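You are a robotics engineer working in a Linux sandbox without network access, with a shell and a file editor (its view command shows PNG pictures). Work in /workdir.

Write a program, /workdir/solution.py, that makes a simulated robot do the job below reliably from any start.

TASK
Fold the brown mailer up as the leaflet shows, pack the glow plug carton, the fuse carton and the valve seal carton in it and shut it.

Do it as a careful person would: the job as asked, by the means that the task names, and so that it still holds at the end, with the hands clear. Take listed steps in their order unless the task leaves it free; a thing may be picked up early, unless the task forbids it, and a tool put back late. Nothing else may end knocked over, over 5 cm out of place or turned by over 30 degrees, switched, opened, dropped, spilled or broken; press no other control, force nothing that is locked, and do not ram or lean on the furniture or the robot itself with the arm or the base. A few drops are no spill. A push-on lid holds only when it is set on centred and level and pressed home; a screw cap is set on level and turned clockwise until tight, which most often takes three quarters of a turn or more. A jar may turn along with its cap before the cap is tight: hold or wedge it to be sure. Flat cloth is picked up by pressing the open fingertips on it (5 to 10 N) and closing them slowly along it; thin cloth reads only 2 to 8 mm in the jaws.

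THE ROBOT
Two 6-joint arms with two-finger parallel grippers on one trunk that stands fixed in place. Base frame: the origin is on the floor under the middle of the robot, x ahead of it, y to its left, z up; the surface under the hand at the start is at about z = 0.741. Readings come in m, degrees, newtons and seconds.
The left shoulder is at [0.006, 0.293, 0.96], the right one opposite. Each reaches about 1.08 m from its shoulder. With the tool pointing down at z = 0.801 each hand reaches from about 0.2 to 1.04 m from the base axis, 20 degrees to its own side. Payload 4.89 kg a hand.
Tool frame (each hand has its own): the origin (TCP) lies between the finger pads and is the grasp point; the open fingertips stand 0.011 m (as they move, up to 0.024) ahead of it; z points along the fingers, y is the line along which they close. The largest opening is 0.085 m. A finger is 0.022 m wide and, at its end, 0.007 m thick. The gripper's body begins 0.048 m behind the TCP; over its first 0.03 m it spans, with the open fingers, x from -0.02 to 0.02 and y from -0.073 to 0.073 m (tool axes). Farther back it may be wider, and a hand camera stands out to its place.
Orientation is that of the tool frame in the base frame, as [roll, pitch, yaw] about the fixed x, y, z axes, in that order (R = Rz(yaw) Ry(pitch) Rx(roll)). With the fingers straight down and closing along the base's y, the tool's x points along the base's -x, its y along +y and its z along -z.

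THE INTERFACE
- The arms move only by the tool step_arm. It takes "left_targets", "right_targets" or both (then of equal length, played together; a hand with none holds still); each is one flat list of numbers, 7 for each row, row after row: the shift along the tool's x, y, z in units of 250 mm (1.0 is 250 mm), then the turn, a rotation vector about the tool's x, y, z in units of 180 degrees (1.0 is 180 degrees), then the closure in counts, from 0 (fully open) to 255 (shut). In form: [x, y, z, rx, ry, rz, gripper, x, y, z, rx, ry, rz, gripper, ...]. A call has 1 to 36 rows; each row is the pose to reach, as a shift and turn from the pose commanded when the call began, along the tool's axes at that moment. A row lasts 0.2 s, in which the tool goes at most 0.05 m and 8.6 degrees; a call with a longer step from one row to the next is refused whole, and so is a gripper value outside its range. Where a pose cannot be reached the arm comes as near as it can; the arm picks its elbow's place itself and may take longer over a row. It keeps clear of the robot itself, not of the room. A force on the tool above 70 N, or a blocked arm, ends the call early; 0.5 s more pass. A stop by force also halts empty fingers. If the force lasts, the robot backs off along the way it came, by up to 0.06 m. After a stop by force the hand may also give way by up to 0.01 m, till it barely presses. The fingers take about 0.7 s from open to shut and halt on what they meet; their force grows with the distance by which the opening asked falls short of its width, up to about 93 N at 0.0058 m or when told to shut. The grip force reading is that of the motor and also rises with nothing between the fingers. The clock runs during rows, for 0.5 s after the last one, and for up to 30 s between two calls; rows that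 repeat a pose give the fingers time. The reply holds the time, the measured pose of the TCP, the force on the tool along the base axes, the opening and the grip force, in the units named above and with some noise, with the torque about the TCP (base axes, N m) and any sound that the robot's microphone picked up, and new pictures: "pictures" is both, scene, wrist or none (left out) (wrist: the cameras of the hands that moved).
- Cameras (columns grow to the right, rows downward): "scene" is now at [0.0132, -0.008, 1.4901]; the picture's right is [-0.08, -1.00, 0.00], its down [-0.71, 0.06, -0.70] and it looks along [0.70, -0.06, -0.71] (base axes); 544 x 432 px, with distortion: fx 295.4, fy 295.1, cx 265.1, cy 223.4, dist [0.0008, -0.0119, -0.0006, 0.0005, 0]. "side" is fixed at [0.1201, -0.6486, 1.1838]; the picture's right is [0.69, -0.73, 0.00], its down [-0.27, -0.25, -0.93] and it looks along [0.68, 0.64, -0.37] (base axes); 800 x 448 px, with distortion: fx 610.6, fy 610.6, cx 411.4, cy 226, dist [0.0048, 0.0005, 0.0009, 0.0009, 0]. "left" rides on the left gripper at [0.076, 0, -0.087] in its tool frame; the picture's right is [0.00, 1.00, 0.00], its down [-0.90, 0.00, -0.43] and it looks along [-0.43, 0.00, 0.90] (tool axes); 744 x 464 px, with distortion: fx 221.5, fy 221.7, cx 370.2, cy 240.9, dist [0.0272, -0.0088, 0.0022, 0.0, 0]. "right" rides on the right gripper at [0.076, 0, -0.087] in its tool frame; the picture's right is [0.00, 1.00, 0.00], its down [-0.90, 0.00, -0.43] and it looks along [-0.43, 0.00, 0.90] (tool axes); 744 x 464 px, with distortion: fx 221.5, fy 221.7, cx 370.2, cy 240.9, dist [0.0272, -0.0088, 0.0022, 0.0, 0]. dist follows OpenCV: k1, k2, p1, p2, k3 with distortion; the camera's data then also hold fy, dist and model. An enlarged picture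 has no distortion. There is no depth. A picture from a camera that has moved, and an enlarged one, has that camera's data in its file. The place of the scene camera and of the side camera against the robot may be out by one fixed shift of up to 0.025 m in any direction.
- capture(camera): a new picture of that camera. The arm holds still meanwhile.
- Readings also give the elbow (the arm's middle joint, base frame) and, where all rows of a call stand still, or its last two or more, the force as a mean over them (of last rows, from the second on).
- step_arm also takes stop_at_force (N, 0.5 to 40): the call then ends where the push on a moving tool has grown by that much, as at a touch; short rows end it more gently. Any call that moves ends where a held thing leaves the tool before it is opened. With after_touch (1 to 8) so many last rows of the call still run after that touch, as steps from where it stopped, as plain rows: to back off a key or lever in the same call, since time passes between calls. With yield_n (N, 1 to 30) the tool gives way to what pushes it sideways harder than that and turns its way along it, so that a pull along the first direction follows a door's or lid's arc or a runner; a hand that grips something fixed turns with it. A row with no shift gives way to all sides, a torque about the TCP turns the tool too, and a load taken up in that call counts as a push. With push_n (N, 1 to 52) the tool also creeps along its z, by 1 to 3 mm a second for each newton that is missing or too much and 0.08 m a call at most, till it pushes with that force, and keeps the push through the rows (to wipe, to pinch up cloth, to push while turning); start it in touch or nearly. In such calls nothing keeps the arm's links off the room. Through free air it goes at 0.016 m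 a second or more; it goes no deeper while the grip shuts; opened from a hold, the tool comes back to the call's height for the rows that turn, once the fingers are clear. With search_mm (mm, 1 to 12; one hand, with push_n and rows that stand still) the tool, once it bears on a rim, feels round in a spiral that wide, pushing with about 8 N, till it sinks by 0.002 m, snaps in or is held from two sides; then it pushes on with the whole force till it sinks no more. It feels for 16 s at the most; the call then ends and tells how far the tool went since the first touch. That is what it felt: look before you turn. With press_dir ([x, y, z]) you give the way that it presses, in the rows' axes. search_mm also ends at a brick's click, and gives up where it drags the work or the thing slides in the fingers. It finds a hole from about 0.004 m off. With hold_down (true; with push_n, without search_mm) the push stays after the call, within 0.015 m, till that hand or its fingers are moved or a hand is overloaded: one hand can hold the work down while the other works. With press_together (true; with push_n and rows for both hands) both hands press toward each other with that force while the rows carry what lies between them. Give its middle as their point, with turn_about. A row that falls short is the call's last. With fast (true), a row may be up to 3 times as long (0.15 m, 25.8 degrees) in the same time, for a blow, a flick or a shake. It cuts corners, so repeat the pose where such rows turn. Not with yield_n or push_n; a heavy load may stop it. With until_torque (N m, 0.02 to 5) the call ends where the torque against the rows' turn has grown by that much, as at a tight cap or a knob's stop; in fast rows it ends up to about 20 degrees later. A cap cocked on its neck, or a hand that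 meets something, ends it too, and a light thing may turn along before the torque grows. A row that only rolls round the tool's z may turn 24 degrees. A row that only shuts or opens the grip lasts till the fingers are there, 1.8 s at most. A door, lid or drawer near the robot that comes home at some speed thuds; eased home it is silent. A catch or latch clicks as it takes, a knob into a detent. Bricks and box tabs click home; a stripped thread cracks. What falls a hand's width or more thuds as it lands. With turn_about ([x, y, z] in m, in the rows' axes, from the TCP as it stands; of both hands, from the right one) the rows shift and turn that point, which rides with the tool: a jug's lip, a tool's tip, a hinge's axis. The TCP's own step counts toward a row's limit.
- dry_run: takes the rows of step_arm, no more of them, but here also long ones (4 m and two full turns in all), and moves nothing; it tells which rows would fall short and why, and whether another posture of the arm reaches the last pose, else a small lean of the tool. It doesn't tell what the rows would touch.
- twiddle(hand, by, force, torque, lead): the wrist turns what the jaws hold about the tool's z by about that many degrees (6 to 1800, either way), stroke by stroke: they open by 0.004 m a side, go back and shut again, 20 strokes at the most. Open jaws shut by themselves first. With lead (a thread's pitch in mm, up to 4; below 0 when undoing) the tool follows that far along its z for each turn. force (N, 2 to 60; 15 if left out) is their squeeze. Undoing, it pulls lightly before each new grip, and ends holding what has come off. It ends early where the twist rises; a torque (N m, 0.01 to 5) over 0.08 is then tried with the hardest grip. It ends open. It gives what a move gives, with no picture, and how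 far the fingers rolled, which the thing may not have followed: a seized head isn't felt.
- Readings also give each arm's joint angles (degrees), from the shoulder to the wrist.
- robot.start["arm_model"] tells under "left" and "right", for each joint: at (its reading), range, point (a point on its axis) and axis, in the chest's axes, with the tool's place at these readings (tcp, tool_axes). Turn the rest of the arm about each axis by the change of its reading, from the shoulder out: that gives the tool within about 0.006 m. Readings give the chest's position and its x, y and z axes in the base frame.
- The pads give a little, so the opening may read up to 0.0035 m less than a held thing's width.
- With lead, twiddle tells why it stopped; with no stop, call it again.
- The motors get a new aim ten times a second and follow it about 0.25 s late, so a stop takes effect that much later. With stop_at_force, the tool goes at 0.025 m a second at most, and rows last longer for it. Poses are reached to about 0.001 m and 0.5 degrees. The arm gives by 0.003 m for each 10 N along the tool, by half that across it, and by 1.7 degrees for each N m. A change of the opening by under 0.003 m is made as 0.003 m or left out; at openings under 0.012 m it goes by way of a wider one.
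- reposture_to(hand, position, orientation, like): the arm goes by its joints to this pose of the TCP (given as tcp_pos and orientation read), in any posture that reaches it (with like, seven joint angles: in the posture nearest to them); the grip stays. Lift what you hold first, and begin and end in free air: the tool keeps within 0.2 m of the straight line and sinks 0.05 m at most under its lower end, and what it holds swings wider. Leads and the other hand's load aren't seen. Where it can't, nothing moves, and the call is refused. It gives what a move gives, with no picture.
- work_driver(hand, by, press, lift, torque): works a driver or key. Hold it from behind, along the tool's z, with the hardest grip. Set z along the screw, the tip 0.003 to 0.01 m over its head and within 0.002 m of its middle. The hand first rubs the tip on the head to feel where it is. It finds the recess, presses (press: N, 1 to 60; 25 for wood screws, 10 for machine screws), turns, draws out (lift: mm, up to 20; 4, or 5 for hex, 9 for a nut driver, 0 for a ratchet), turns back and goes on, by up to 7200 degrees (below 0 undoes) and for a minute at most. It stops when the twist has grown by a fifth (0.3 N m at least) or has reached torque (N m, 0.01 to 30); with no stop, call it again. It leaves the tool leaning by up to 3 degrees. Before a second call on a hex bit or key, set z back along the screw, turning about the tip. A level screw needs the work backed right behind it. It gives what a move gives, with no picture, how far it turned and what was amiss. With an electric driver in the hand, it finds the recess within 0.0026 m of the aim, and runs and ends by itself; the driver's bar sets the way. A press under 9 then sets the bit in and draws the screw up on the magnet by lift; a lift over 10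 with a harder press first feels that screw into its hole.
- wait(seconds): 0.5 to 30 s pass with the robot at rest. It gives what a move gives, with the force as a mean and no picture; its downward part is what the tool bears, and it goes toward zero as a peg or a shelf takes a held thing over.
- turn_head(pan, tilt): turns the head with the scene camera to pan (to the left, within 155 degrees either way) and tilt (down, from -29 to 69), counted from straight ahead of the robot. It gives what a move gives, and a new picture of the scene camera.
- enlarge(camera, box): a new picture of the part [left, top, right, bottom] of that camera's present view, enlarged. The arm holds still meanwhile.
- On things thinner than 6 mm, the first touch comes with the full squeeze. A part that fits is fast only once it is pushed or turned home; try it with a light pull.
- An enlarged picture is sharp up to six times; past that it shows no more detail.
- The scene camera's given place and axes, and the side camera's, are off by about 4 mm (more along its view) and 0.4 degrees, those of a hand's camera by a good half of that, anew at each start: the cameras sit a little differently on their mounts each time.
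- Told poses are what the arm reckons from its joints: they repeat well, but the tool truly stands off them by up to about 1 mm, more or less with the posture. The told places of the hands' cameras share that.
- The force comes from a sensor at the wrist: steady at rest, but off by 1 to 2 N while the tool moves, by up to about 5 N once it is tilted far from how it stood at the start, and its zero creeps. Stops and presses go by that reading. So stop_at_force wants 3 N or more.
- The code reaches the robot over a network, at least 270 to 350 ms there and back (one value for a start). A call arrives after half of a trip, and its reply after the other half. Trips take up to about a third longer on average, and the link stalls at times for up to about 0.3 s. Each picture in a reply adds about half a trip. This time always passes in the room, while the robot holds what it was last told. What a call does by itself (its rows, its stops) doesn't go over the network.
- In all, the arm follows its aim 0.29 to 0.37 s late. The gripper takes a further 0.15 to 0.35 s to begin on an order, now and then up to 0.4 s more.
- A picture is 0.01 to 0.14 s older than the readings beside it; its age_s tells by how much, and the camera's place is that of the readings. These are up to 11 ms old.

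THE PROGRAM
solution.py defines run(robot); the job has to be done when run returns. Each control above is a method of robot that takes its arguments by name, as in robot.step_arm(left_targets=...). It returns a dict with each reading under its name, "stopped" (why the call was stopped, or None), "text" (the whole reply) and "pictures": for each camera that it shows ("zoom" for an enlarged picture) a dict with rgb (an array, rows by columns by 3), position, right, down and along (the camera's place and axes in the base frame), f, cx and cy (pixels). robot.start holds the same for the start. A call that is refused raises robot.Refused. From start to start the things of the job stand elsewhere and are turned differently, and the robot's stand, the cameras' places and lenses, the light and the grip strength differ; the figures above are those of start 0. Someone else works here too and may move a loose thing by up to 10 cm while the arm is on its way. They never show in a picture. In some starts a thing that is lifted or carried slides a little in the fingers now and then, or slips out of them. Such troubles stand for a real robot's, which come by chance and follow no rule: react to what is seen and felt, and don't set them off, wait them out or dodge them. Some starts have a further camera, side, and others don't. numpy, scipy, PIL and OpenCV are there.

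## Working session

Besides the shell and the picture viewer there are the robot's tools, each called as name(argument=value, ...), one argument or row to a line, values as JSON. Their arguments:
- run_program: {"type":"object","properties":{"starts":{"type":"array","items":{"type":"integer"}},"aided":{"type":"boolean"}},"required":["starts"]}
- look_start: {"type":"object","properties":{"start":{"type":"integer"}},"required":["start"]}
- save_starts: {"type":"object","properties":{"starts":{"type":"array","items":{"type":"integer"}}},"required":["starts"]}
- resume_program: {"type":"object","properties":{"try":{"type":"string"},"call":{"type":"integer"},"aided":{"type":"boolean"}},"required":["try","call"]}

Start 0 reads:
clock: 0.0
left_tcp_pos: [0.5569, 0.0631, 1.0824]
left_orientation: [-180.0, 0.0, -180.0]
left_ft_force: [0.0, 0.0, 0.0]
left_ft_torque: [0.0, 0.0, 0.0]
left_gripper_width: 0.0852
left_grasp_force: 0.2
left_joint angles: [23.0, 14.7, 0.0, 82.1, 96.8, 90.0, 23.1]
left_elbow: [0.157, 0.3709, 1.371]
right_tcp_pos: [0.6156, -0.3912, 1.0707]
right_orientation: [-180.0, 0.1, -180.0]
right_ft_force: [0.0, 0.0, 0.0]
right_ft_torque: [0.0, 0.0, 0.0]
right_gripper_width: 0.0852
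right_grasp_force: 0.0
right_joint angles: [-11.0, 7.2, 0.0, 92.9, 100.3, 90.0, -11.0]
right_elbow: [0.1139, -0.423, 1.3822]
chest position: [0.0, -0.0001, 0.9599]
chest axes: [[1.0, 0.0003, 0.0], [-0.0003, 1.0, 0.0], [0.0, 0.0, 1.0]]
head pan, tilt: [-4.6, 45.3]
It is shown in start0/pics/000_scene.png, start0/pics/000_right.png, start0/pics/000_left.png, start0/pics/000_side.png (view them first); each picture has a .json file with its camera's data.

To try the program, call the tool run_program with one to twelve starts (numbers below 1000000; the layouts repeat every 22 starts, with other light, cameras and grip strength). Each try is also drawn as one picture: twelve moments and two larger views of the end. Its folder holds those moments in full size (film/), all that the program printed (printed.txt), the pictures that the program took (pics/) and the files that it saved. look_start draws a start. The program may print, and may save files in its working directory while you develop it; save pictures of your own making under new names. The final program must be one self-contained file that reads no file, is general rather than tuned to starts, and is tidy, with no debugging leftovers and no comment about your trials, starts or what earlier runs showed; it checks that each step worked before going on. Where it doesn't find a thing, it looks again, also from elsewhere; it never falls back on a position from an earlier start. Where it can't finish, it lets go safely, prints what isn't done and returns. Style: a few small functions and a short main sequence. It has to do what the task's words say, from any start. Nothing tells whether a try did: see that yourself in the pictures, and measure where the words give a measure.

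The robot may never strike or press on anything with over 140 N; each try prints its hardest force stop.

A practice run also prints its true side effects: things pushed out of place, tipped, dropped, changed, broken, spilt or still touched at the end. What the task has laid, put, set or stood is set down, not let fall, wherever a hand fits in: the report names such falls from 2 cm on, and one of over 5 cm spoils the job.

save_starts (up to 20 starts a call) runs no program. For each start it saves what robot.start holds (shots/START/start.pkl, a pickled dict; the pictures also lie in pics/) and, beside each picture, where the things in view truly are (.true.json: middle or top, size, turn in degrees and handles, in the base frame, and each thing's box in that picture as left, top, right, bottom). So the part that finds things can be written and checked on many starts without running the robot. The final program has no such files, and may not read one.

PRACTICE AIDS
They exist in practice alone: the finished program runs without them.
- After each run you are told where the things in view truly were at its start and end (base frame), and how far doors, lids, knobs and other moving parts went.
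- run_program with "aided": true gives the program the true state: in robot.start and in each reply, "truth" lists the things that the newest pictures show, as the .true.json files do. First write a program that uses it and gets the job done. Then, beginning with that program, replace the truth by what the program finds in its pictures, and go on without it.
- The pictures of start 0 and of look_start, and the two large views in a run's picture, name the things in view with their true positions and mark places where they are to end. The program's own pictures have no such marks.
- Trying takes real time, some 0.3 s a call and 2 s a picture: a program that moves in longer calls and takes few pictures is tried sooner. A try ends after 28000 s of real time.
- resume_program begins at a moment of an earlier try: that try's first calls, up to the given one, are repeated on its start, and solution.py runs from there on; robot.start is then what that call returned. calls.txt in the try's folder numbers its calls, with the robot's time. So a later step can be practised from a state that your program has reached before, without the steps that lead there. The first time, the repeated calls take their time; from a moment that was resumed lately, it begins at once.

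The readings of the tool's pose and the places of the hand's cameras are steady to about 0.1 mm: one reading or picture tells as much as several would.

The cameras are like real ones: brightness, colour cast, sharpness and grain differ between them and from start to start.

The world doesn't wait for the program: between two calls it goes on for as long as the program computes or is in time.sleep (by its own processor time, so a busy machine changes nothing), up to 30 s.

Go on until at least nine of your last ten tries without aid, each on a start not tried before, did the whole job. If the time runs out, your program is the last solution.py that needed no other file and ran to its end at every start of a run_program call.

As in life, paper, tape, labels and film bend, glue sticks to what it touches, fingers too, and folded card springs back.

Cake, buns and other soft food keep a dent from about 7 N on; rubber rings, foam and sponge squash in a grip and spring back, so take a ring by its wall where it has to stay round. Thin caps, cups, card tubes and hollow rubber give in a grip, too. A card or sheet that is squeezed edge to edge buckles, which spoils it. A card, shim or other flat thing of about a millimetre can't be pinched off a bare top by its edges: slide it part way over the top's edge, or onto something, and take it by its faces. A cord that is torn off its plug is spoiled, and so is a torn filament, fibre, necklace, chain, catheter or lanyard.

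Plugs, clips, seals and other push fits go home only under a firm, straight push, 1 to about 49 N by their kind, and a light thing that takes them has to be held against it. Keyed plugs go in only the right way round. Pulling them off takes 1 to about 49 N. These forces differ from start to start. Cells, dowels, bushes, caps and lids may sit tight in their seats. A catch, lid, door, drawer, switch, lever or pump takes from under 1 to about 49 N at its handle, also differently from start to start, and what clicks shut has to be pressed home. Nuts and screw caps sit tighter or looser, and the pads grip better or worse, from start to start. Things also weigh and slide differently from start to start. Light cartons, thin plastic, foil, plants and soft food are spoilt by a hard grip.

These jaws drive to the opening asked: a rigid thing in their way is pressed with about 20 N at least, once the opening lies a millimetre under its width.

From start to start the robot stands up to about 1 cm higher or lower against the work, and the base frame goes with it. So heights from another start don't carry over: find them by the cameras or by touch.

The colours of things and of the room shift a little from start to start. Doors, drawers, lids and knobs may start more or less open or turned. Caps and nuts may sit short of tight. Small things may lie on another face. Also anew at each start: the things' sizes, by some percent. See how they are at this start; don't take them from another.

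```bash
cd /workdir; ls -laR . | head -50; for f in start0/pics/*.json; do echo $f; cat $f; echo; done; nproc; free -g; python3 -V
```

```text
.:
total 16
drwxr-xr-x  4 agent agent 4096 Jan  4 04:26 .
drwxr-xr-x 22 root  root  4096 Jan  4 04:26 ..
drwxr-xr-x  2 agent agent 4096 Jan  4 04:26 pics
drwxr-xr-x  3 agent agent 4096 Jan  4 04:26 start0

./pics:
total 8
drwxr-xr-x 2 agent agent 4096 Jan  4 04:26 .
drwxr-xr-x 4 agent agent 4096 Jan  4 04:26 ..

./start0:
total 12
drwxr-xr-x 3 agent agent 4096 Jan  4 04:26 .
drwxr-xr-x 4 agent agent 4096 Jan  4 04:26 ..
drwxr-xr-x 2 agent agent 4096 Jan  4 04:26 pics

./start0/pics:
total 1848
drwxr-xr-x 2 agent agent   4096 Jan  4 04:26 .
drwxr-xr-x 3 agent agent   4096 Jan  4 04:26 ..
-rw-r--r-- 1 agent agent    268 Jan  1  1970 000_left.json
-rw-r--r-- 1 agent agent 436892 Jan  1  1970 000_left.png
-rw-r--r-- 1 agent agent    272 Jan  1  1970 000_right.json
-rw-r--r-- 1 agent agent 525782 Jan  1  1970 000_right.png
-rw-r--r-- 1 agent agent    278 Jan  1  1970 000_scene.json
-rw-r--r-- 1 agent agent 369765 Jan  1  1970 000_scene.png
-rw-r--r-- 1 agent agent    271 Jan  1  1970 000_side.json
-rw-r--r-- 1 agent agent 527216 Jan  1  1970 000_side.png
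start0/pics/000_left.json
{"position": [0.4824, 0.0634, 1.1703], "right": [0.0002, 1.0, -0.0003], "down": [0.9028, 0.0, 0.4301], "along": [0.4301, -0.0004, -0.9028], "f": 221.5, "cx": 370.2, "cy": 240.9, "fy": 221.7, "dist": [0.0272, -0.0088, 0.0022, 0.0, 0], "model": "radial", "age_s": 0.112}
start0/pics/000_right.json
{"position": [0.5413, -0.3907, 1.1582], "right": [0.0007, 1.0, 0.0002], "down": [0.9017, -0.0006, 0.4322], "along": [0.4322, -0.0002, -0.9017], "f": 221.5, "cx": 370.2, "cy": 240.9, "fy": 221.7, "dist": [0.0272, -0.0088, 0.0022, 0.0, 0], "model": "radial", "age_s": 0.101}
start0/pics/000_scene.json
{"position": [0.0132, -0.008, 1.4901], "right": [-0.0797, -0.9968, 0.0], "down": [-0.7081, 0.0566, -0.7039], "along": [0.7016, -0.0561, -0.7103], "f": 295.4, "cx": 265.1, "cy": 223.4, "fy": 295.1, "dist": [0.0008, -0.0119, -0.0006, 0.0005, 0], "model": "radial", "age_s": 0.114}
start0/pics/000_side.json
{"position": [0.1201, -0.6486, 1.1838], "right": [0.6859, -0.7277, 0.0], "down": [-0.27, -0.2545, -0.9286], "along": [0.6757, 0.637, -0.3711], "f": 610.6, "cx": 411.4, "cy": 226.0, "fy": 610.6, "dist": [0.0048, 0.0005, 0.0009, 0.0009, 0], "model": "radial", "age_s": 0.1}
2
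               total        used        free      shared  buff/cache   available
Mem:               3           0           3           0           0           3
Swap:              0           0           0
Python 3.13.15
```

View /workdir/start0/pics/000_scene.png

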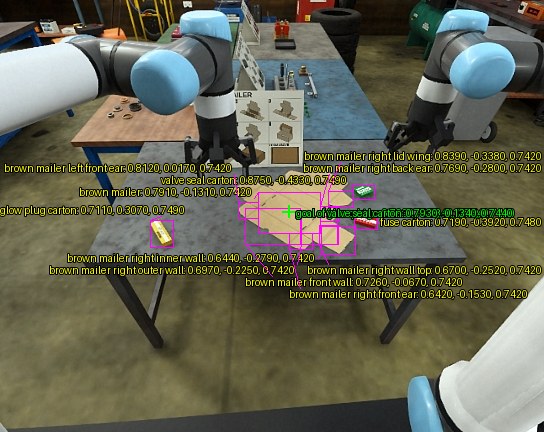

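View /workdir/start0/pics/000_right.png

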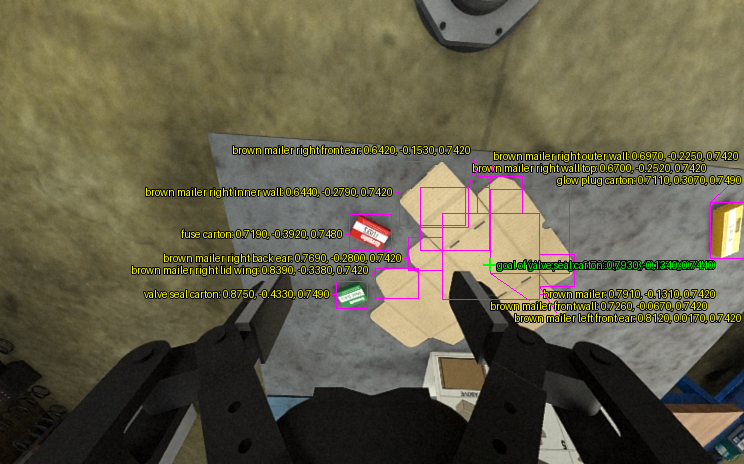

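View /workdir/start0/pics/000_left.png

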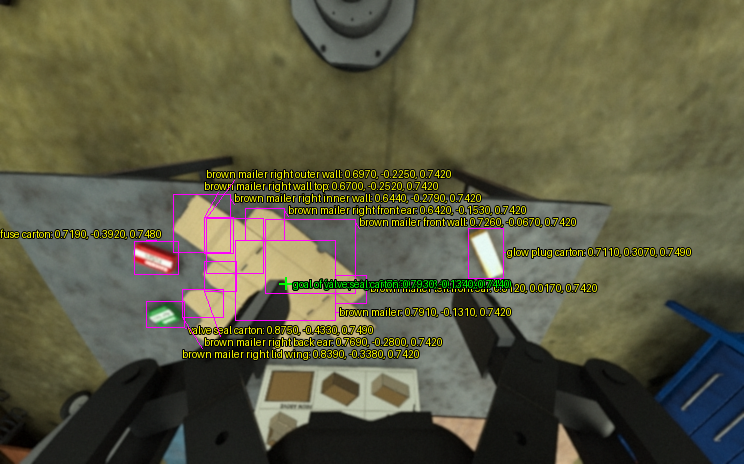

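View /workdir/start0/pics/000_side.png

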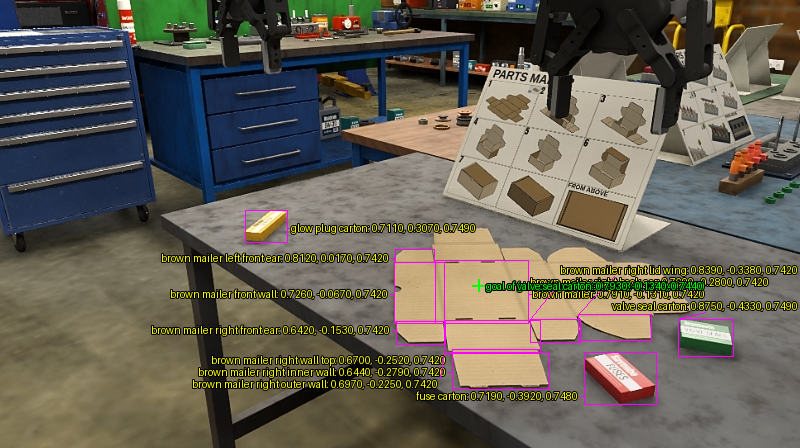

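save_starts(
  starts=[0,1,2,3,4,5,6,7,8,9,10,11,12,13,14,15,16,17,18,19],
)

```text
shots/0: start.pkl, pics/000_scene.true.json, pics/000_right.true.json, pics/000_left.true.json, pics/000_side.true.json
shots/1: start.pkl, pics/000_scene.true.json, pics/000_right.true.json, pics/000_left.true.json, pics/000_side.true.json
shots/2: start.pkl, pics/000_scene.true.json, pics/000_right.true.json, pics/000_left.true.json, pics/000_side.true.json
shots/3: start.pkl, pics/000_scene.true.json, pics/000_right.true.json, pics/000_left.true.json, pics/000_side.true.json
shots/4: start.pkl, pics/000_scene.true.json, pics/000_right.true.json, pics/000_left.true.json, pics/000_side.true.json
shots/5: start.pkl, pics/000_scene.true.json, pics/000_right.true.json, pics/000_left.true.json, pics/000_side.true.json
shots/6: start.pkl, pics/000_scene.true.json, pics/000_right.true.json, pics/000_left.true.json, pics/000_side.true.json
shots/7: start.pkl, pics/000_scene.true.json, pics/000_right.true.json, pics/000_left.true.json, pics/000_side.true.json
shots/8: start.pkl, pics/000_scene.true.json, pics/000_right.true.json, pics/000_left.true.json, pics/000_side.true.json
shots/9: start.pkl, pics/000_scene.true.json, pics/000_right.true.json, pics/000_left.true.json, pics/000_side.true.json
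shots/10: start.pkl, pics/000_scene.true.json, pics/000_right.true.json, pics/000_left.true.json, pics/000_side.true.json
shots/11: start.pkl, pics/000_scene.true.json, pics/000_right.true.json, pics/000_left.true.json, pics/000_side.true.json
shots/12: start.pkl, pics/000_scene.true.json, pics/000_right.true.json, pics/000_left.true.json, pics/000_side.true.json
shots/13: start.pkl, pics/000_scene.true.json, pics/000_right.true.json, pics/000_left.true.json, pics/000_side.true.json
shots/14: start.pkl, pics/000_scene.true.json, pics/000_right.true.json, pics/000_left.true.json, pics/000_side.true.json
shots/15: start.pkl, pics/000_scene.true.json, pics/000_right.true.json, pics/000_left.true.json, pics/000_side.true.json
shots/16: start.pkl, pics/000_scene.true.json, pics/000_right.true.json, pics/000_left.true.json, pics/000_side.true.json
shots/17: start.pkl, pics/000_scene.true.json, pics/000_right.true.json, pics/000_left.true.json, pics/000_side.true.json
shots/18: start.pkl, pics/000_scene.true.json, pics/000_right.true.json, pics/000_left.true.json, pics/000_side.true.json
shots/19: start.pkl, pics/000_scene.true.json, pics/000_right.true.json, pics/000_left.true.json, pics/000_side.true.json
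```

```bash
cd /workdir; ls -R shots | head -40; pip list 2>/dev/null
```

```text
shots:
0
1
10
11
12
13
14
15
16
17
18
19
2
3
4
5
6
7
8
9

shots/0:
pics
start.pkl

shots/0/pics:
000_left.json
000_left.png
000_left.true.json
000_right.json
000_right.png
000_right.true.json
000_scene.json
000_scene.png
000_scene.true.json
000_side.json
000_side.png
000_side.true.json
```

```bash
cd /workdir; python3 -c "
import pickle,json
d=pickle.load(open('shots/0/start.pkl','rb'))
for k,v in d.items():
    if k=='pictures':
        for c,p in v.items(): print(c,{a:(b.shape if a=='rgb' else b) for a,b in p.items()})
    else: print(k,':',v)
"; cat shots/0/pics/000_side.true.json; python3 -c "
import cv2,scipy,numpy,PIL; print(cv2.__version__,scipy.__version__,numpy.__version__,PIL.__version__)
import matplotlib"
```

```text
stopped : None
text : clock: 0.0
left_tcp_pos: [0.5569, 0.0631, 1.0824]
left_orientation: [-180.0, 0.0, -180.0]
left_ft_force: [0.0, 0.0, 0.0]
left_ft_torque: [0.0, 0.0, 0.0]
left_gripper_width: 0.0852
left_grasp_force: 0.2
left_joint angles: [23.0, 14.7, 0.0, 82.1, 96.8, 90.0, 23.1]
left_elbow: [0.157, 0.3709, 1.371]
right_tcp_pos: [0.6156, -0.3912, 1.0707]
right_orientation: [-180.0, 0.1, -180.0]
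right_ft_force: [0.0, 0.0, 0.0]
right_ft_torque: [0.0, 0.0, 0.0]
right_gripper_width: 0.0852
right_grasp_force: 0.0
right_joint angles: [-11.0, 7.2, 0.0, 92.9, 100.3, 90.0, -11.0]
right_elbow: [0.1139, -0.423, 1.3822]
chest position: [0.0, -0.0001, 0.9599]
chest axes: [[1.0, 0.0003, 0.0], [-0.0003, 1.0, 0.0], [0.0, 0.0, 1.0]]
head pan, tilt: [-4.6, 45.3]
clock : 0.0
left_tcp_pos : [0.5569, 0.0631, 1.0824]
left_orientation : [-180.0, 0.0, -180.0]
left_ft_force : [0.0, 0.0, 0.0]
left_ft_torque : [0.0, 0.0, 0.0]
left_gripper_width : 0.0852
left_grasp_force : 0.2
left_joint angles : [23.0, 14.7, 0.0, 82.1, 96.8, 90.0, 23.1]
left_elbow : [0.157, 0.3709, 1.371]
right_tcp_pos : [0.6156, -0.3912, 1.0707]
right_orientation : [-180.0, 0.1, -180.0]
right_ft_force : [0.0, 0.0, 0.0]
right_ft_torque : [0.0, 0.0, 0.0]
right_gripper_width : 0.0852
right_grasp_force : 0.0
right_joint angles : [-11.0, 7.2, 0.0, 92.9, 100.3, 90.0, -11.0]
right_elbow : [0.1139, -0.423, 1.3822]
chest position : [0.0, -0.0001, 0.9599]
chest axes : [[1.0, 0.0003, 0.0], [-0.0003, 1.0, 0.0], [0.0, 0.0, 1.0]]
head pan, tilt : [-4.6, 45.3]
scene {'position': array([ 0.0132, -0.008 ,  1.4901]), 'right': array([-0.0797, -0.9968,  0.    ]), 'down': array([-0.7081,  0.0566, -0.7039]), 'along': array([ 0.7016, -0.0561, -0.7103]), 'f': 295.4, 'cx': 265.1, 'cy': 223.4, 'fy': 295.1, 'dist': array([ 0.0008, -0.0119, -0.0006,  0.0005,  0.    ]), 'model': 'radial', 'age_s': 0.114, 'rgb': (432, 544, 3)}
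right {'position': array([ 0.5413, -0.3907,  1.1582]), 'right': array([7.e-04, 1.e+00, 2.e-04]), 'down': array([ 9.017e-01, -6.000e-04,  4.322e-01]), 'along': array([ 4.322e-01, -2.000e-04, -9.017e-01]), 'f': 221.5, 'cx': 370.2, 'cy': 240.9, 'fy': 221.7, 'dist': array([ 0.0272, -0.0088,  0.0022,  0.    ,  0.    ]), 'model': 'radial', 'age_s': 0.101, 'rgb': (464, 744, 3)}
left {'position': array([0.4824, 0.0634, 1.1703]), 'right': array([ 2.e-04,  1.e+00, -3.e-04]), 'down': array([0.9028, 0.    , 0.4301]), 'along': array([ 4.301e-01, -4.000e-04, -9.028e-01]), 'f': 221.5, 'cx': 370.2, 'cy': 240.9, 'fy': 221.7, 'dist': array([ 0.0272, -0.0088,  0.0022,  0.    ,  0.    ]), 'model': 'radial', 'age_s': 0.112, 'rgb': (464, 744, 3)}
side {'position': array([ 0.1201, -0.6486,  1.1838]), 'right': array([ 0.6859, -0.7277,  0.    ]), 'down': array([-0.27  , -0.2545, -0.9286]), 'along': array([ 0.6757,  0.637 , -0.3711]), 'f': 610.6, 'cx': 411.4, 'cy': 226.0, 'fy': 610.6, 'dist': array([0.0048, 0.0005, 0.0009, 0.0009, 0.    ]), 'model': 'radial', 'age_s': 0.1, 'rgb': (448, 800, 3)}
arm_model : {'left': {'at': [23.04, 14.73, 0.0, 82.11, 96.83, 89.99, 23.07], 'range': [[-170.0, 170.0], [-95.0, 112.0], [0.0, 0.0], [2.0, 164.0], [-66.0, 273.0], [-170.0, 170.0], [-175.0, 175.0]], 'point': [[0.06, 0.42, 0.0], [0.006, 0.293, 0.0], [0.006, 0.293, 0.0], [0.1567, 0.3713, 0.411], [0.5149, 0.2189, 0.3643], [0.4652, 0.1021, 0.3643], [0.5572, 0.0629, 0.2643]], 'axis': [[0.0, 0.0, -1.0], [0.3914, 0.9202, 0.0], [0.0, 0.0, 0.0], [0.3914, 0.9202, 0.0], [-0.3914, -0.9202, 0.0], [0.9202, -0.3914, -0.0001], [0.0002, 0.0001, 1.0]], 'slides': [False, False, False, False, False, False, False], 'tcp': [0.5571, 0.0629, 0.1223], 'tool_axes': [[-1.0, -0.0005, 0.0002], [-0.0005, 1.0, -0.0001], [-0.0002, -0.0001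, -1.0]]}, 'right': {'at': [-11.02, 7.21, 0.0, 92.95, 100.27, 89.96, -11.03], 'range': [[-170.0, 170.0], [-95.0, 112.0], [0.0, 0.0], [2.0, 164.0], [-66.0, 273.0], [-170.0, 170.0], [-175.0, 175.0]], 'point': [[0.06, -0.42, 0.0], [0.0864, -0.2845, 0.0], [0.0864, -0.2845, 0.0], [0.1137, -0.4233, 0.4216], [0.4924, -0.4971, 0.3525], [0.5167, -0.3725, 0.3525], [0.6151, -0.3915, 0.2527]], 'axis': [[0.0, 0.0, 1.0], [0.1912, 0.9815, 0.0], [0.0, 0.0, 0.0], [0.1912, 0.9815, 0.0], [-0.1912, -0.9815, 0.0], [-0.9815, 0.1912, -0.0019], [0.002, 0.0003, -1.0]], 'slides': [False, False, False, False, False, False, False], 'tcp': [0.6154, -0.3915, 0.1106], 'tool_axes': [[-1.0, -0.0001, -0.002], [-0.0001, 1.0, 0.0003], [0.002, 0.0003, -1.0]]}}
{"time_s": 0.0, "things": [{"name": "brown mailer", "centre": [0.791, -0.131, 0.742], "size": [0.196, 0.113, 0.003], "yaw": -135.0, "tilt": 0, "foot_top_z": [0.741, 0.744], "box": [435, 260, 528, 323]}, {"name": "glow plug carton", "centre": [0.711, 0.307, 0.749], "size": [0.112, 0.032, 0.017], "yaw": 31.0, "tilt": 0, "foot_top_z": [0.741, 0.758], "box": [245, 210, 287, 242]}, {"name": "brown mailer inside", "top": [0.793, -0.134, 0.744], "size": [0.152, 0.086], "yaw": -135.0}, {"name": "fuse carton", "centre": [0.719, -0.392, 0.748], "size": [0.07, 0.045, 0.015], "yaw": -118.0, "tilt": 0, "foot_top_z": [0.741, 0.756], "box": [584, 352, 656, 404]}, {"name": "valve seal carton", "centre": [0.875, -0.433, 0.749], "size": [0.058, 0.047, 0.016], "yaw": -66.0, "tilt": 0, "foot_top_z": [0.741, 0.757], "box": [678, 319, 733, 356]}, {"name": "brown mailer right inner wall", "centre": [0.644, -0.279, 0.742], "handles": [[0.625, -0.297, 0.742]], "moves": "turns", "axis": [-0.71, 0.71, 0.0], "pivot": [0.668, -0.255, 0.742], "now": 0.0, "shut_open": [90.0, 0.0],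 "box": [452, 352, 549, 389]}, {"name": "brown mailer right wall top", "centre": [0.67, -0.252, 0.742], "moves": "turns", "axis": [-0.71, 0.71, 0.0], "pivot": [0.672, -0.25, 0.742], "now": 0.0, "shut_open": [90.0, 0.0], "box": [452, 349, 538, 353]}, {"name": "brown mailer right outer wall", "centre": [0.697, -0.225, 0.742], "moves": "turns", "axis": [-0.71, 0.71, 0.0], "pivot": [0.721, -0.201, 0.742], "now": -0.0, "shut_open": [90.0, 0.0], "box": [444, 320, 540, 352]}, {"name": "brown mailer right back ear", "centre": [0.769, -0.28, 0.742], "handles": [[0.753, -0.29, 0.742]], "moves": "turns", "axis": [-0.71, 0.71, 0.0], "pivot": [0.789, -0.263, 0.742], "now": 0.0, "shut_open": [90.0, 0.0], "box": [530, 319, 580, 342]}, {"name": "brown mailer right lid wing", "centre": [0.839, -0.338, 0.742], "handles": [[0.828, -0.365, 0.742]], "moves": "turns", "axis": [-0.71, 0.71, 0.0], "pivot": [0.856, -0.319, 0.742], "now": 0.0, "shut_open": [90.0, 0.0], "box": [578, 314, 651, 340]}, {"name": "brown mailer front wall", "centre": [0.726, -0.067, 0.742], "moves": "turns", "axis": [0.71, 0.71, 0.0], "pivot": [0.75, -0.091, 0.742], "now": 0.0, "shut_open": [90.0, 0.0], "box": [394, 262, 444, 323]}, {"name": "brown mailer right front ear", "centre": [0.642, -0.153, 0.742], "handles": [[0.631, -0.169, 0.742]], "moves": "turns", "axis": [-0.71, 0.71, 0.0], "pivot": [0.659, -0.134, 0.742], "now": -0.0, "shut_open": [90.0, 0.0], "box": [396, 321, 445, 344]}, {"name": "brown mailer left front ear", "centre": [0.812, 0.017, 0.742], "handles": [[0.828, 0.028, 0.742]], "moves": "turns", "axis": [0.71, -0.71, 0.0], "pivot": [0.792, 0.001, 0.742], "now": -0.0, "shut_open": [90.0, 0.0], "box": [395, 249, 434, 262]}]}4.12.0 1.16.1 2.3.5 12.3.0Traceback (most recent call last):
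  File "<string>", line 3, in <module>
    import matplotlib
ModuleNotFoundError: No module named 'matplotlib'
```

save_starts(
  starts=[20,21],
)

```text
shots/20: start.pkl, pics/000_scene.true.json, pics/000_right.true.json, pics/000_left.true.json, pics/000_side.true.json
shots/21: start.pkl, pics/000_scene.true.json, pics/000_right.true.json, pics/000_left.true.json, pics/000_side.true.json
```

```bash
cd /workdir; mkdir -p tmp; python3 -c "
import pickle,json,cv2,numpy as np,glob
ims=[]
for s in range(22):
    d=pickle.load(open(f'shots/{s}/start.pkl','rb'))
    th={}
    for f in glob.glob(f'shots/{s}/pics/*.true.json'):
        for t in json.load(open(f))['things']: th[t['name']]=t
    print(s,list(d['pictures']),d['left_tcp_pos'],d['right_tcp_pos'])
    for n,t in th.items():
        if 'size' in t: print('    ',n,t.get('centre',t.get('top')),t['size'],t['yaw'],t.get('foot_top_z'))
    im=d['pictures']['scene']['rgb'][:,:,::-1].copy()
    cv2.putText(im,str(s),(5,20),0,0.7,(0,255,255),2)
    ims.append(im[60:330])
ims+= [ims[0]*0]*2
for k in range(2):
    cv2.imwrite(f'tmp/m{k}.png',np.vstack([np.hstack(ims[k*12+i*3:k*12+i*3+3]) for i in range(4)]))
"
```

```text
0 ['scene', 'right', 'left', 'side'] [0.5569, 0.0631, 1.0824] [0.6156, -0.3912, 1.0707]
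     brown mailer [0.791, -0.131, 0.742] [0.196, 0.113, 0.003] -135.0 [0.741, 0.744]
     glow plug carton [0.711, 0.307, 0.749] [0.112, 0.032, 0.017] 31.0 [0.741, 0.758]
     brown mailer inside [0.793, -0.134, 0.744] [0.152, 0.086] -135.0 None
     fuse carton [0.719, -0.392, 0.748] [0.07, 0.045, 0.015] -118.0 [0.741, 0.756]
     valve seal carton [0.875, -0.433, 0.749] [0.058, 0.047, 0.016] -66.0 [0.741, 0.757]
1 ['scene', 'right', 'left', 'side'] [0.6154, 0.3388, 1.0065] [0.5568, -0.2625, 1.0294]
     brown mailer [0.742, 0.064, 0.751] [0.196, 0.113, 0.003] -54.0 [0.75, 0.753]
     glow plug carton [0.809, 0.407, 0.758] [0.106, 0.03, 0.018] 148.0 [0.75, 0.767]
     brown mailer inside [0.745, 0.066, 0.753] [0.152, 0.086] -54.0 None
     fuse carton [0.878, -0.226, 0.758] [0.067, 0.043, 0.017] -38.0 [0.75, 0.767]
     valve seal carton [0.935, -0.333, 0.758] [0.058, 0.047, 0.016] -141.0 [0.75, 0.766]
2 ['scene', 'right', 'left', 'side'] [0.6001, 0.1444, 1.0849] [0.7137, -0.3528, 1.0043]
     brown mailer [0.785, -0.014, 0.749] [0.196, 0.113, 0.003] -53.0 [0.747, 0.75]
     glow plug carton [0.769, 0.443, 0.756] [0.098, 0.028, 0.017] 103.0 [0.747, 0.765]
     brown mailer inside [0.789, -0.011, 0.75] [0.152, 0.086] -53.0 None
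     fuse carton [0.67, -0.374, 0.756] [0.067, 0.043, 0.016] 179.0 [0.747, 0.764]
     valve seal carton [0.858, -0.407, 0.756] [0.064, 0.052, 0.017] 96.0 [0.747, 0.764]
3 ['scene', 'right', 'left', 'side'] [0.5415, 0.1456, 0.995] [0.5363, -0.3056, 0.9856]
     brown mailer [0.756, -0.029, 0.733] [0.196, 0.113, 0.003] -133.0 [0.732, 0.735]
     glow plug carton [0.747, 0.321, 0.74] [0.107, 0.031, 0.017] -24.0 [0.732, 0.749]
     brown mailer inside [0.759, -0.032, 0.735] [0.152, 0.086] -133.0 None
     fuse carton [0.719, -0.311, 0.74] [0.068, 0.044, 0.016] -131.0 [0.732, 0.747]
     valve seal carton [0.881, -0.372, 0.74] [0.064, 0.052, 0.016] 164.0 [0.732, 0.748]
4 ['scene', 'right', 'left', 'side'] [0.5849, 0.3272, 1.0429] [0.6546, -0.2564, 1.0906]
     brown mailer [0.765, 0.031, 0.751] [0.196, 0.113, 0.003] -93.0 [0.75, 0.753]
     glow plug carton [0.708, 0.433, 0.758] [0.102, 0.029, 0.018] 84.0 [0.75, 0.767]
     brown mailer inside [0.769, 0.031, 0.753] [0.152, 0.086] -93.0 None
     fuse carton [0.626, -0.299, 0.757] [0.076, 0.049, 0.015] -164.0 [0.75, 0.765]
     valve seal carton [0.644, -0.181, 0.759] [0.062, 0.05, 0.018] 166.0 [0.75, 0.767]
5 ['scene', 'right', 'left', 'side'] [0.5466, 0.1236, 0.9939] [0.5584, -0.3549, 1.0138]
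     brown mailer [0.739, -0.081, 0.741] [0.196, 0.113, 0.003] -77.0 [0.74, 0.743]
     glow plug carton [0.787, 0.293, 0.749] [0.104, 0.03, 0.018] -56.0 [0.74, 0.758]
     brown mailer inside [0.743, -0.08, 0.743] [0.152, 0.086] -77.0 None
     fuse carton [0.971, -0.281, 0.749] [0.07, 0.045, 0.017] 74.0 [0.74, 0.757]
     valve seal carton [0.954, -0.471, 0.749] [0.058, 0.047, 0.017] -58.0 [0.74, 0.757]
6 ['scene', 'right', 'left', 'side'] [0.5346, 0.2611, 0.9914] [0.7233, -0.3123, 0.9913]
     brown mailer [0.735, 0.075, 0.734] [0.196, 0.113, 0.003] -86.0 [0.732, 0.735]
     glow plug carton [0.943, 0.32, 0.741] [0.112, 0.032, 0.017] -5.0 [0.732, 0.749]
     brown mailer inside [0.739, 0.076, 0.735] [0.152, 0.086] -86.0 None
     fuse carton [0.864, -0.173, 0.741] [0.07, 0.045, 0.016] 132.0 [0.732, 0.749]
     valve seal carton [0.694, -0.278, 0.741] [0.061, 0.049, 0.016] 106.0 [0.732, 0.749]
7 ['scene', 'right', 'left', 'side'] [0.5491, 0.2533, 1.0605] [0.5582, -0.2751, 1.0311]
     brown mailer [0.756, 0.078, 0.735] [0.196, 0.113, 0.003] -116.0 [0.733, 0.736]
     glow plug carton [0.684, 0.424, 0.743] [0.102, 0.029, 0.019] 146.0 [0.733, 0.752]
     brown mailer inside [0.76, 0.076, 0.736] [0.152, 0.086] -116.0 None
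     fuse carton [0.923, -0.281, 0.741] [0.071, 0.046, 0.015] -173.0 [0.733, 0.748]
     valve seal carton [0.717, -0.209, 0.742] [0.063, 0.05, 0.018] 163.0 [0.733, 0.751]
8 ['scene', 'right', 'left', 'side'] [0.5852, 0.2583, 1.0505] [0.5821, -0.2266, 1.0226]
     brown mailer [0.771, 0.041, 0.739] [0.196, 0.113, 0.003] -57.0 [0.737, 0.74]
     glow plug carton [0.874, 0.371, 0.747] [0.102, 0.029, 0.018] 159.0 [0.737, 0.756]
     brown mailer inside [0.775, 0.043, 0.74] [0.152, 0.086] -57.0 None
     fuse carton [0.964, -0.242, 0.746] [0.075, 0.048, 0.017] 166.0 [0.737, 0.755]
     valve seal carton [0.785, -0.269, 0.746] [0.063, 0.051, 0.018] -87.0 [0.737, 0.756]
9 ['scene', 'right', 'left', 'side'] [0.565, 0.2109, 1.0082] [0.5571, -0.2491, 1.0318]
     brown mailer [0.763, 0.03, 0.745] [0.196, 0.113, 0.003] -69.0 [0.744, 0.747]
     glow plug carton [0.782, 0.334, 0.753] [0.114, 0.032, 0.019] -111.0 [0.744, 0.763]
     brown mailer inside [0.767, 0.032, 0.747] [0.152, 0.086] -69.0 None
     fuse carton [0.778, -0.27, 0.751] [0.065, 0.042, 0.015] 5.0 [0.744, 0.759]
     valve seal carton [0.893, -0.313, 0.752] [0.061, 0.049, 0.016] 113.0 [0.744, 0.76]
10 ['scene', 'right', 'left', 'side'] [0.5539, 0.3188, 1.0191] [0.5589, -0.2437, 1.0439]
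     brown mailer [0.727, 0.068, 0.74] [0.196, 0.113, 0.003] -63.0 [0.738, 0.741]
     glow plug carton [0.723, 0.413, 0.748] [0.107, 0.031, 0.019] 40.0 [0.738, 0.757]
     brown mailer inside [0.731, 0.07, 0.741] [0.152, 0.086] -63.0 None
     fuse carton [0.731, -0.212, 0.746] [0.071, 0.045, 0.015] -33.0 [0.738, 0.753]
     valve seal carton [0.914, -0.19, 0.747] [0.066, 0.053, 0.016] -142.0 [0.738, 0.755]
11 ['scene', 'right', 'left', 'side'] [0.5341, 0.17, 1.0427] [0.5223, -0.2034, 1.0086]
     brown mailer [0.723, 0.068, 0.749] [0.196, 0.113, 0.003] -90.0 [0.747, 0.75]
     glow plug carton [0.931, 0.284, 0.757] [0.105, 0.03, 0.019] 4.0 [0.747, 0.766]
     brown mailer inside [0.727, 0.068, 0.75] [0.152, 0.086] -90.0 None
     fuse carton [0.776, -0.338, 0.755] [0.068, 0.044, 0.015] -60.0 [0.747, 0.762]
     valve seal carton [0.628, -0.256, 0.756] [0.067, 0.054, 0.018] -49.0 [0.747, 0.766]
12 ['scene', 'right', 'left', 'side'] [0.6553, 0.0767, 0.9896] [0.5715, -0.4359, 1.0468]
     brown mailer [0.759, -0.114, 0.737] [0.196, 0.113, 0.003] -104.0 [0.735, 0.738]
     glow plug carton [0.75, 0.249, 0.744] [0.112, 0.032, 0.018] -100.0 [0.735, 0.753]
     brown mailer inside [0.762, -0.115, 0.738] [0.152, 0.086] -104.0 None
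     fuse carton [0.71, -0.464, 0.743] [0.067, 0.043, 0.015] 113.0 [0.735, 0.751]
     valve seal carton [0.843, -0.417, 0.744] [0.057, 0.046, 0.016] 62.0 [0.735, 0.752]
13 ['scene', 'right', 'left', 'side'] [0.6174, 0.3536, 1.0846] [0.6539, -0.17, 0.977]
     brown mailer [0.729, 0.082, 0.744] [0.196, 0.113, 0.003] -78.0 [0.743, 0.746]
     glow plug carton [0.885, 0.375, 0.751] [0.111, 0.032, 0.017] -20.0 [0.743, 0.76]
     brown mailer inside [0.733, 0.083, 0.746] [0.152, 0.086] -78.0 None
     fuse carton [0.663, -0.216, 0.751] [0.068, 0.044, 0.017] 168.0 [0.743, 0.76]
     valve seal carton [0.932, -0.108, 0.751] [0.065, 0.053, 0.016] -174.0 [0.743, 0.759]
14 ['scene', 'right', 'left', 'side'] [0.6347, 0.2404, 1.0604] [0.5815, -0.1946, 1.0222]
     brown mailer [0.868, 0.075, 0.741] [0.196, 0.113, 0.003] 60.0 [0.739, 0.742]
     glow plug carton [0.846, 0.332, 0.748] [0.11, 0.032, 0.017] -77.0 [0.739, 0.757]
     brown mailer inside [0.864, 0.077, 0.742] [0.152, 0.086] 60.0 None
     fuse carton [0.764, -0.259, 0.748] [0.066, 0.043, 0.016] -75.0 [0.739, 0.756]
     valve seal carton [0.956, -0.307, 0.748] [0.061, 0.05, 0.018] -37.0 [0.739, 0.757]
15 ['scene', 'right', 'left', 'side'] [0.6441, 0.0625, 0.9961] [0.6067, -0.3975, 0.9834]
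     brown mailer [0.763, -0.167, 0.744] [0.196, 0.113, 0.003] -86.0 [0.743, 0.746]
     glow plug carton [0.783, 0.22, 0.752] [0.105, 0.03, 0.018] 109.0 [0.743, 0.761]
     brown mailer inside [0.767, -0.166, 0.746] [0.152, 0.086] -86.0 None
     fuse carton [0.9, -0.389, 0.751] [0.071, 0.046, 0.016] 21.0 [0.743, 0.759]
     valve seal carton [0.72, -0.479, 0.752] [0.064, 0.052, 0.018] -54.0 [0.743, 0.761]
16 ['scene', 'right', 'left', 'side'] [0.5925, 0.0549, 1.0032] [0.4943, -0.3846, 1.0596]
     brown mailer [0.81, -0.209, 0.738] [0.196, 0.113, 0.003] 135.0 [0.736, 0.739]
     glow plug carton [0.834, 0.135, 0.746] [0.108, 0.031, 0.019] -128.0 [0.736, 0.755]
     brown mailer inside [0.807, -0.212, 0.739] [0.152, 0.086] 135.0 None
     fuse carton [0.796, -0.557, 0.745] [0.075, 0.048, 0.017] -92.0 [0.736, 0.754]
     valve seal carton [1.021, -0.54, 0.745] [0.066, 0.053, 0.017] 58.0 [0.736, 0.753]
17 ['scene', 'right', 'left', 'side'] [0.5606, 0.0056, 1.0778] [0.4399, -0.4697, 1.0055]
     brown mailer [0.74, -0.241, 0.75] [0.196, 0.113, 0.003] -109.0 [0.748, 0.751]
     glow plug carton [0.772, 0.214, 0.757] [0.113, 0.032, 0.017] 146.0 [0.748, 0.765]
     brown mailer inside [0.744, -0.242, 0.751] [0.152, 0.086] -109.0 None
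     fuse carton [0.642, -0.569, 0.757] [0.075, 0.048, 0.017] -132.0 [0.748, 0.765]
     valve seal carton [0.81, -0.537, 0.756] [0.06, 0.048, 0.016] 123.0 [0.748, 0.764]
18 ['scene', 'right', 'left', 'side'] [0.5899, 0.2409, 1.0683] [0.6078, -0.339, 0.9948]
     brown mailer [0.732, -0.018, 0.734] [0.196, 0.113, 0.003] -78.0 [0.732, 0.735]
     glow plug carton [0.792, 0.327, 0.741] [0.113, 0.032, 0.017] 47.0 [0.732, 0.75]
     brown mailer inside [0.736, -0.017, 0.735] [0.152, 0.086] -78.0 None
     fuse carton [0.952, -0.18, 0.74] [0.074, 0.047, 0.015] -32.0 [0.732, 0.747]
     valve seal carton [0.854, -0.315, 0.741] [0.059, 0.048, 0.018] 163.0 [0.732, 0.75]
19 ['scene', 'right', 'left', 'side'] [0.6543, 0.0313, 1.0069] [0.4832, -0.3752, 0.9792]
     brown mailer [0.776, -0.209, 0.731] [0.196, 0.113, 0.003] -97.0 [0.73, 0.733]
     glow plug carton [0.943, 0.173, 0.739] [0.111, 0.032, 0.017] -61.0 [0.73, 0.747]
     brown mailer inside [0.78, -0.21, 0.733] [0.152, 0.086] -97.0 None
     fuse carton [0.907, -0.453, 0.738] [0.069, 0.045, 0.016] 67.0 [0.73, 0.746]
     valve seal carton [0.917, -0.569, 0.738] [0.057, 0.046, 0.016] 129.0 [0.73, 0.746]
20 ['scene', 'right', 'left', 'side'] [0.5942, 0.2803, 0.9726] [0.5351, -0.2605, 1.0609]
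     brown mailer [0.74, -0.03, 0.737] [0.196, 0.113, 0.003] -93.0 [0.736, 0.739]
     glow plug carton [0.949, 0.365, 0.745] [0.103, 0.029, 0.018] -24.0 [0.736, 0.754]
     brown mailer inside [0.744, -0.03, 0.739] [0.152, 0.086] -93.0 None
     fuse carton [0.952, -0.38, 0.743] [0.07, 0.045, 0.015] -20.0 [0.736, 0.751]
     valve seal carton [1.042, -0.184, 0.745] [0.06, 0.049, 0.018] 166.0 [0.736, 0.754]
21 ['scene', 'right', 'left', 'side'] [0.5316, 0.1766, 1.08] [0.6207, -0.4007, 1.0496]
     brown mailer [0.759, -0.09, 0.746] [0.196, 0.113, 0.003] -64.0 [0.745, 0.748]
     glow plug carton [0.7, 0.256, 0.754] [0.098, 0.028, 0.017] -106.0 [0.745, 0.762]
     brown mailer inside [0.762, -0.088, 0.748] [0.152, 0.086] -64.0 None
     fuse carton [0.728, -0.357, 0.752] [0.071, 0.045, 0.015] -170.0 [0.745, 0.76]
     valve seal carton [1.036, -0.225, 0.753] [0.06, 0.049, 0.017] -25.0 [0.745, 0.762]
```

View /workdir/tmp/m0.png

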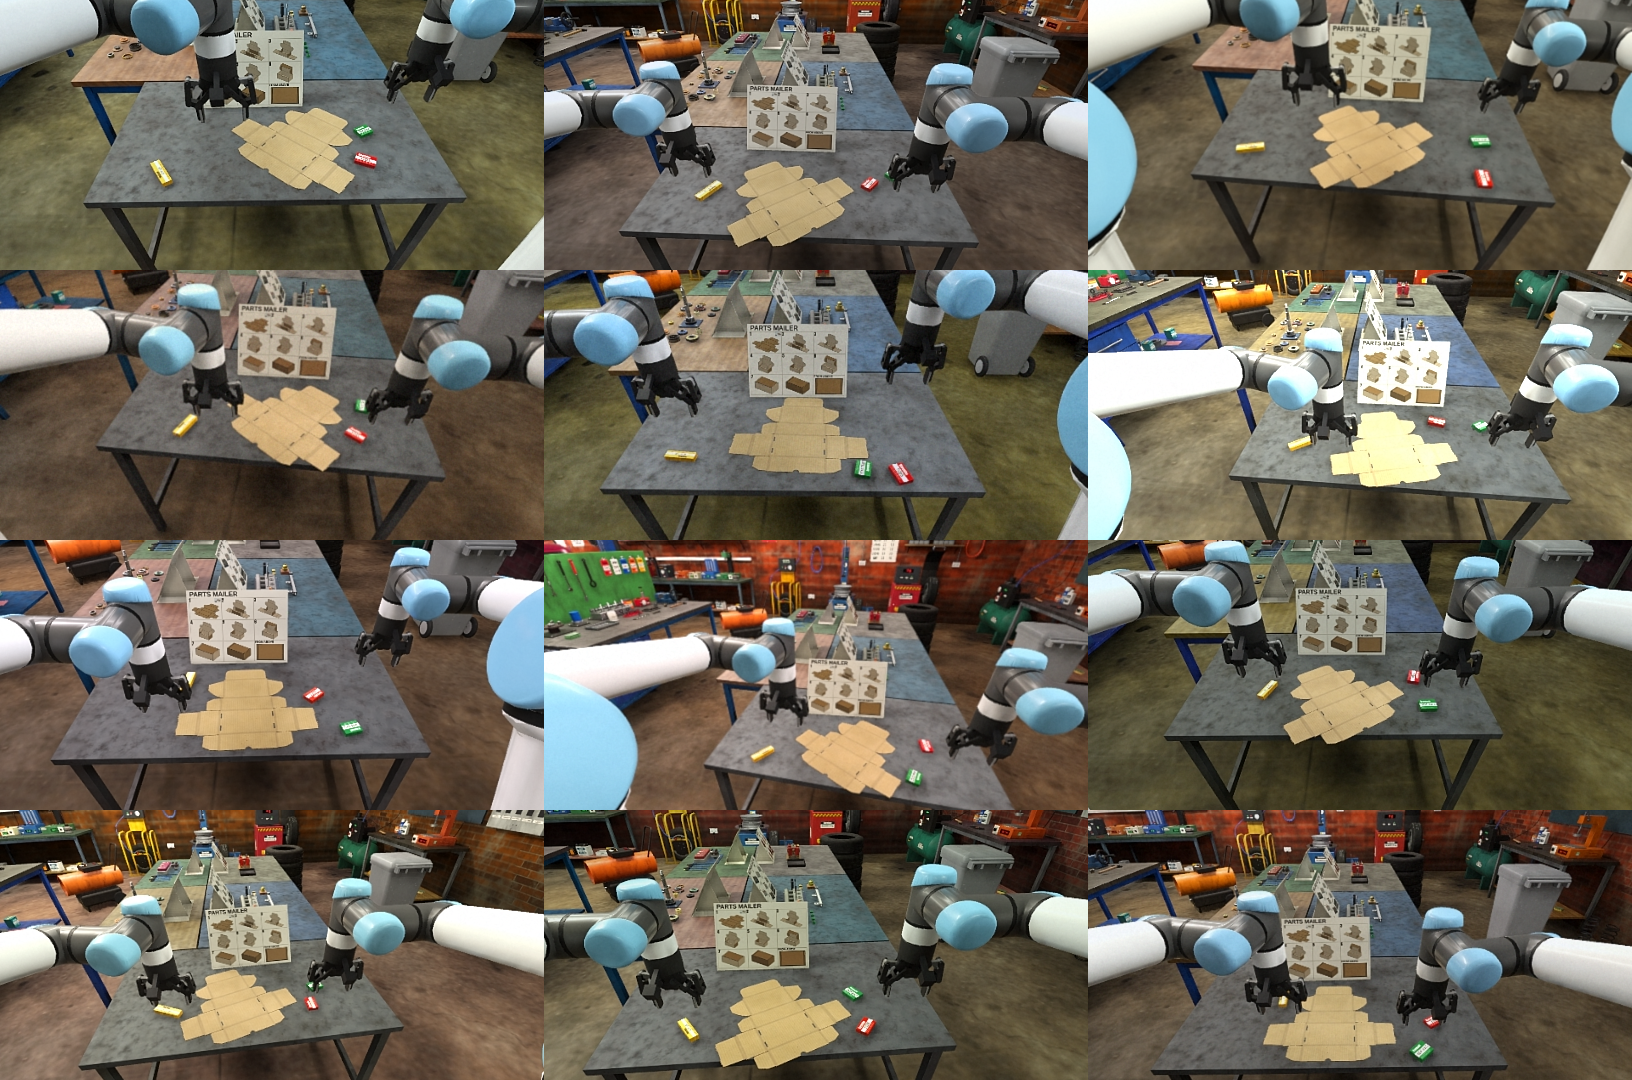

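View /workdir/tmp/m1.png

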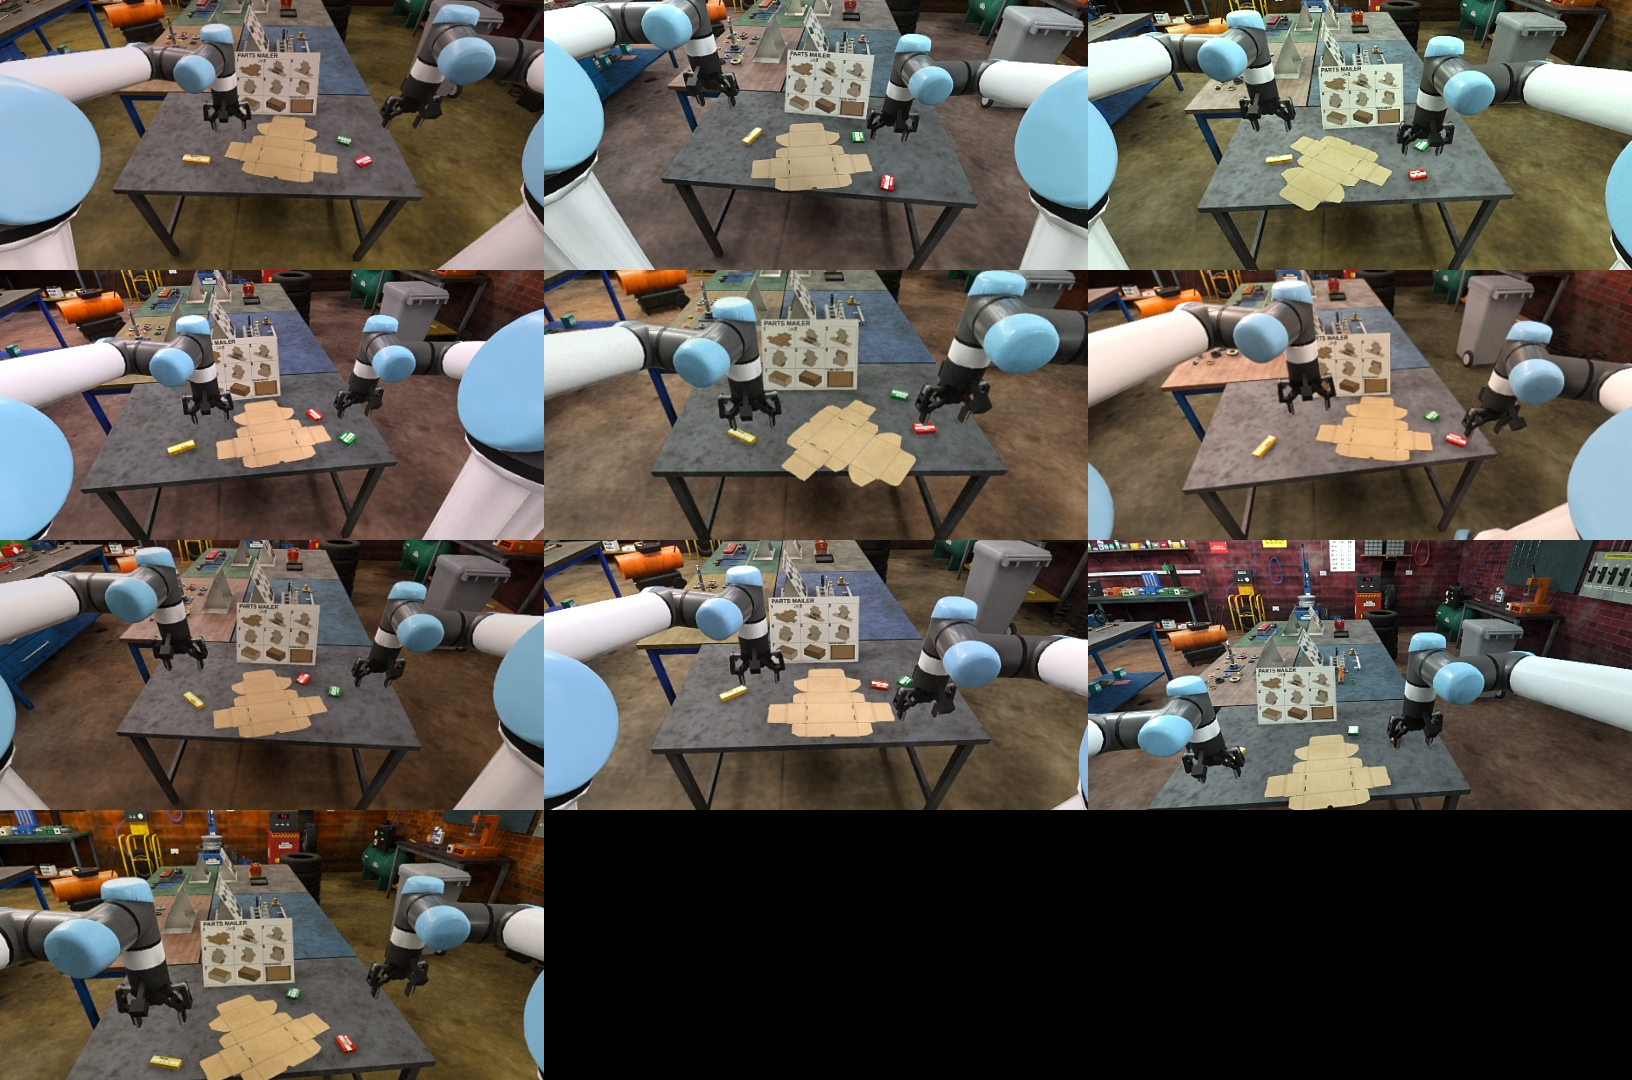

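```bash
cd /workdir; cat > solution.py <<'EOF'
import numpy as np, cv2, json, time
def run(robot):
    print(dir(robot))
    for t in robot.start.get('truth',[]): print(t)
    r=robot.enlarge(camera='scene',box=[195,95,315,205])
    print(r['text'])
    r=robot.enlarge(camera='scene',box=[180,180,340,280])
    r=robot.enlarge(camera='side',box=[400,0,800,230])
    r=robot.enlarge(camera='side',box=[330,180,800,448])
EOF
python3 -c "
import pickle,cv2
d=pickle.load(open('shots/4/start.pkl','rb'))
cv2.imwrite('tmp/a.png',np.vstack([d['pictures']['side']['rgb'][:,:,::-1]])) if 0 else cv2.imwrite('tmp/a.png',d['pictures']['side']['rgb'][:,:,::-1])
"
```

```text
(no output)
```

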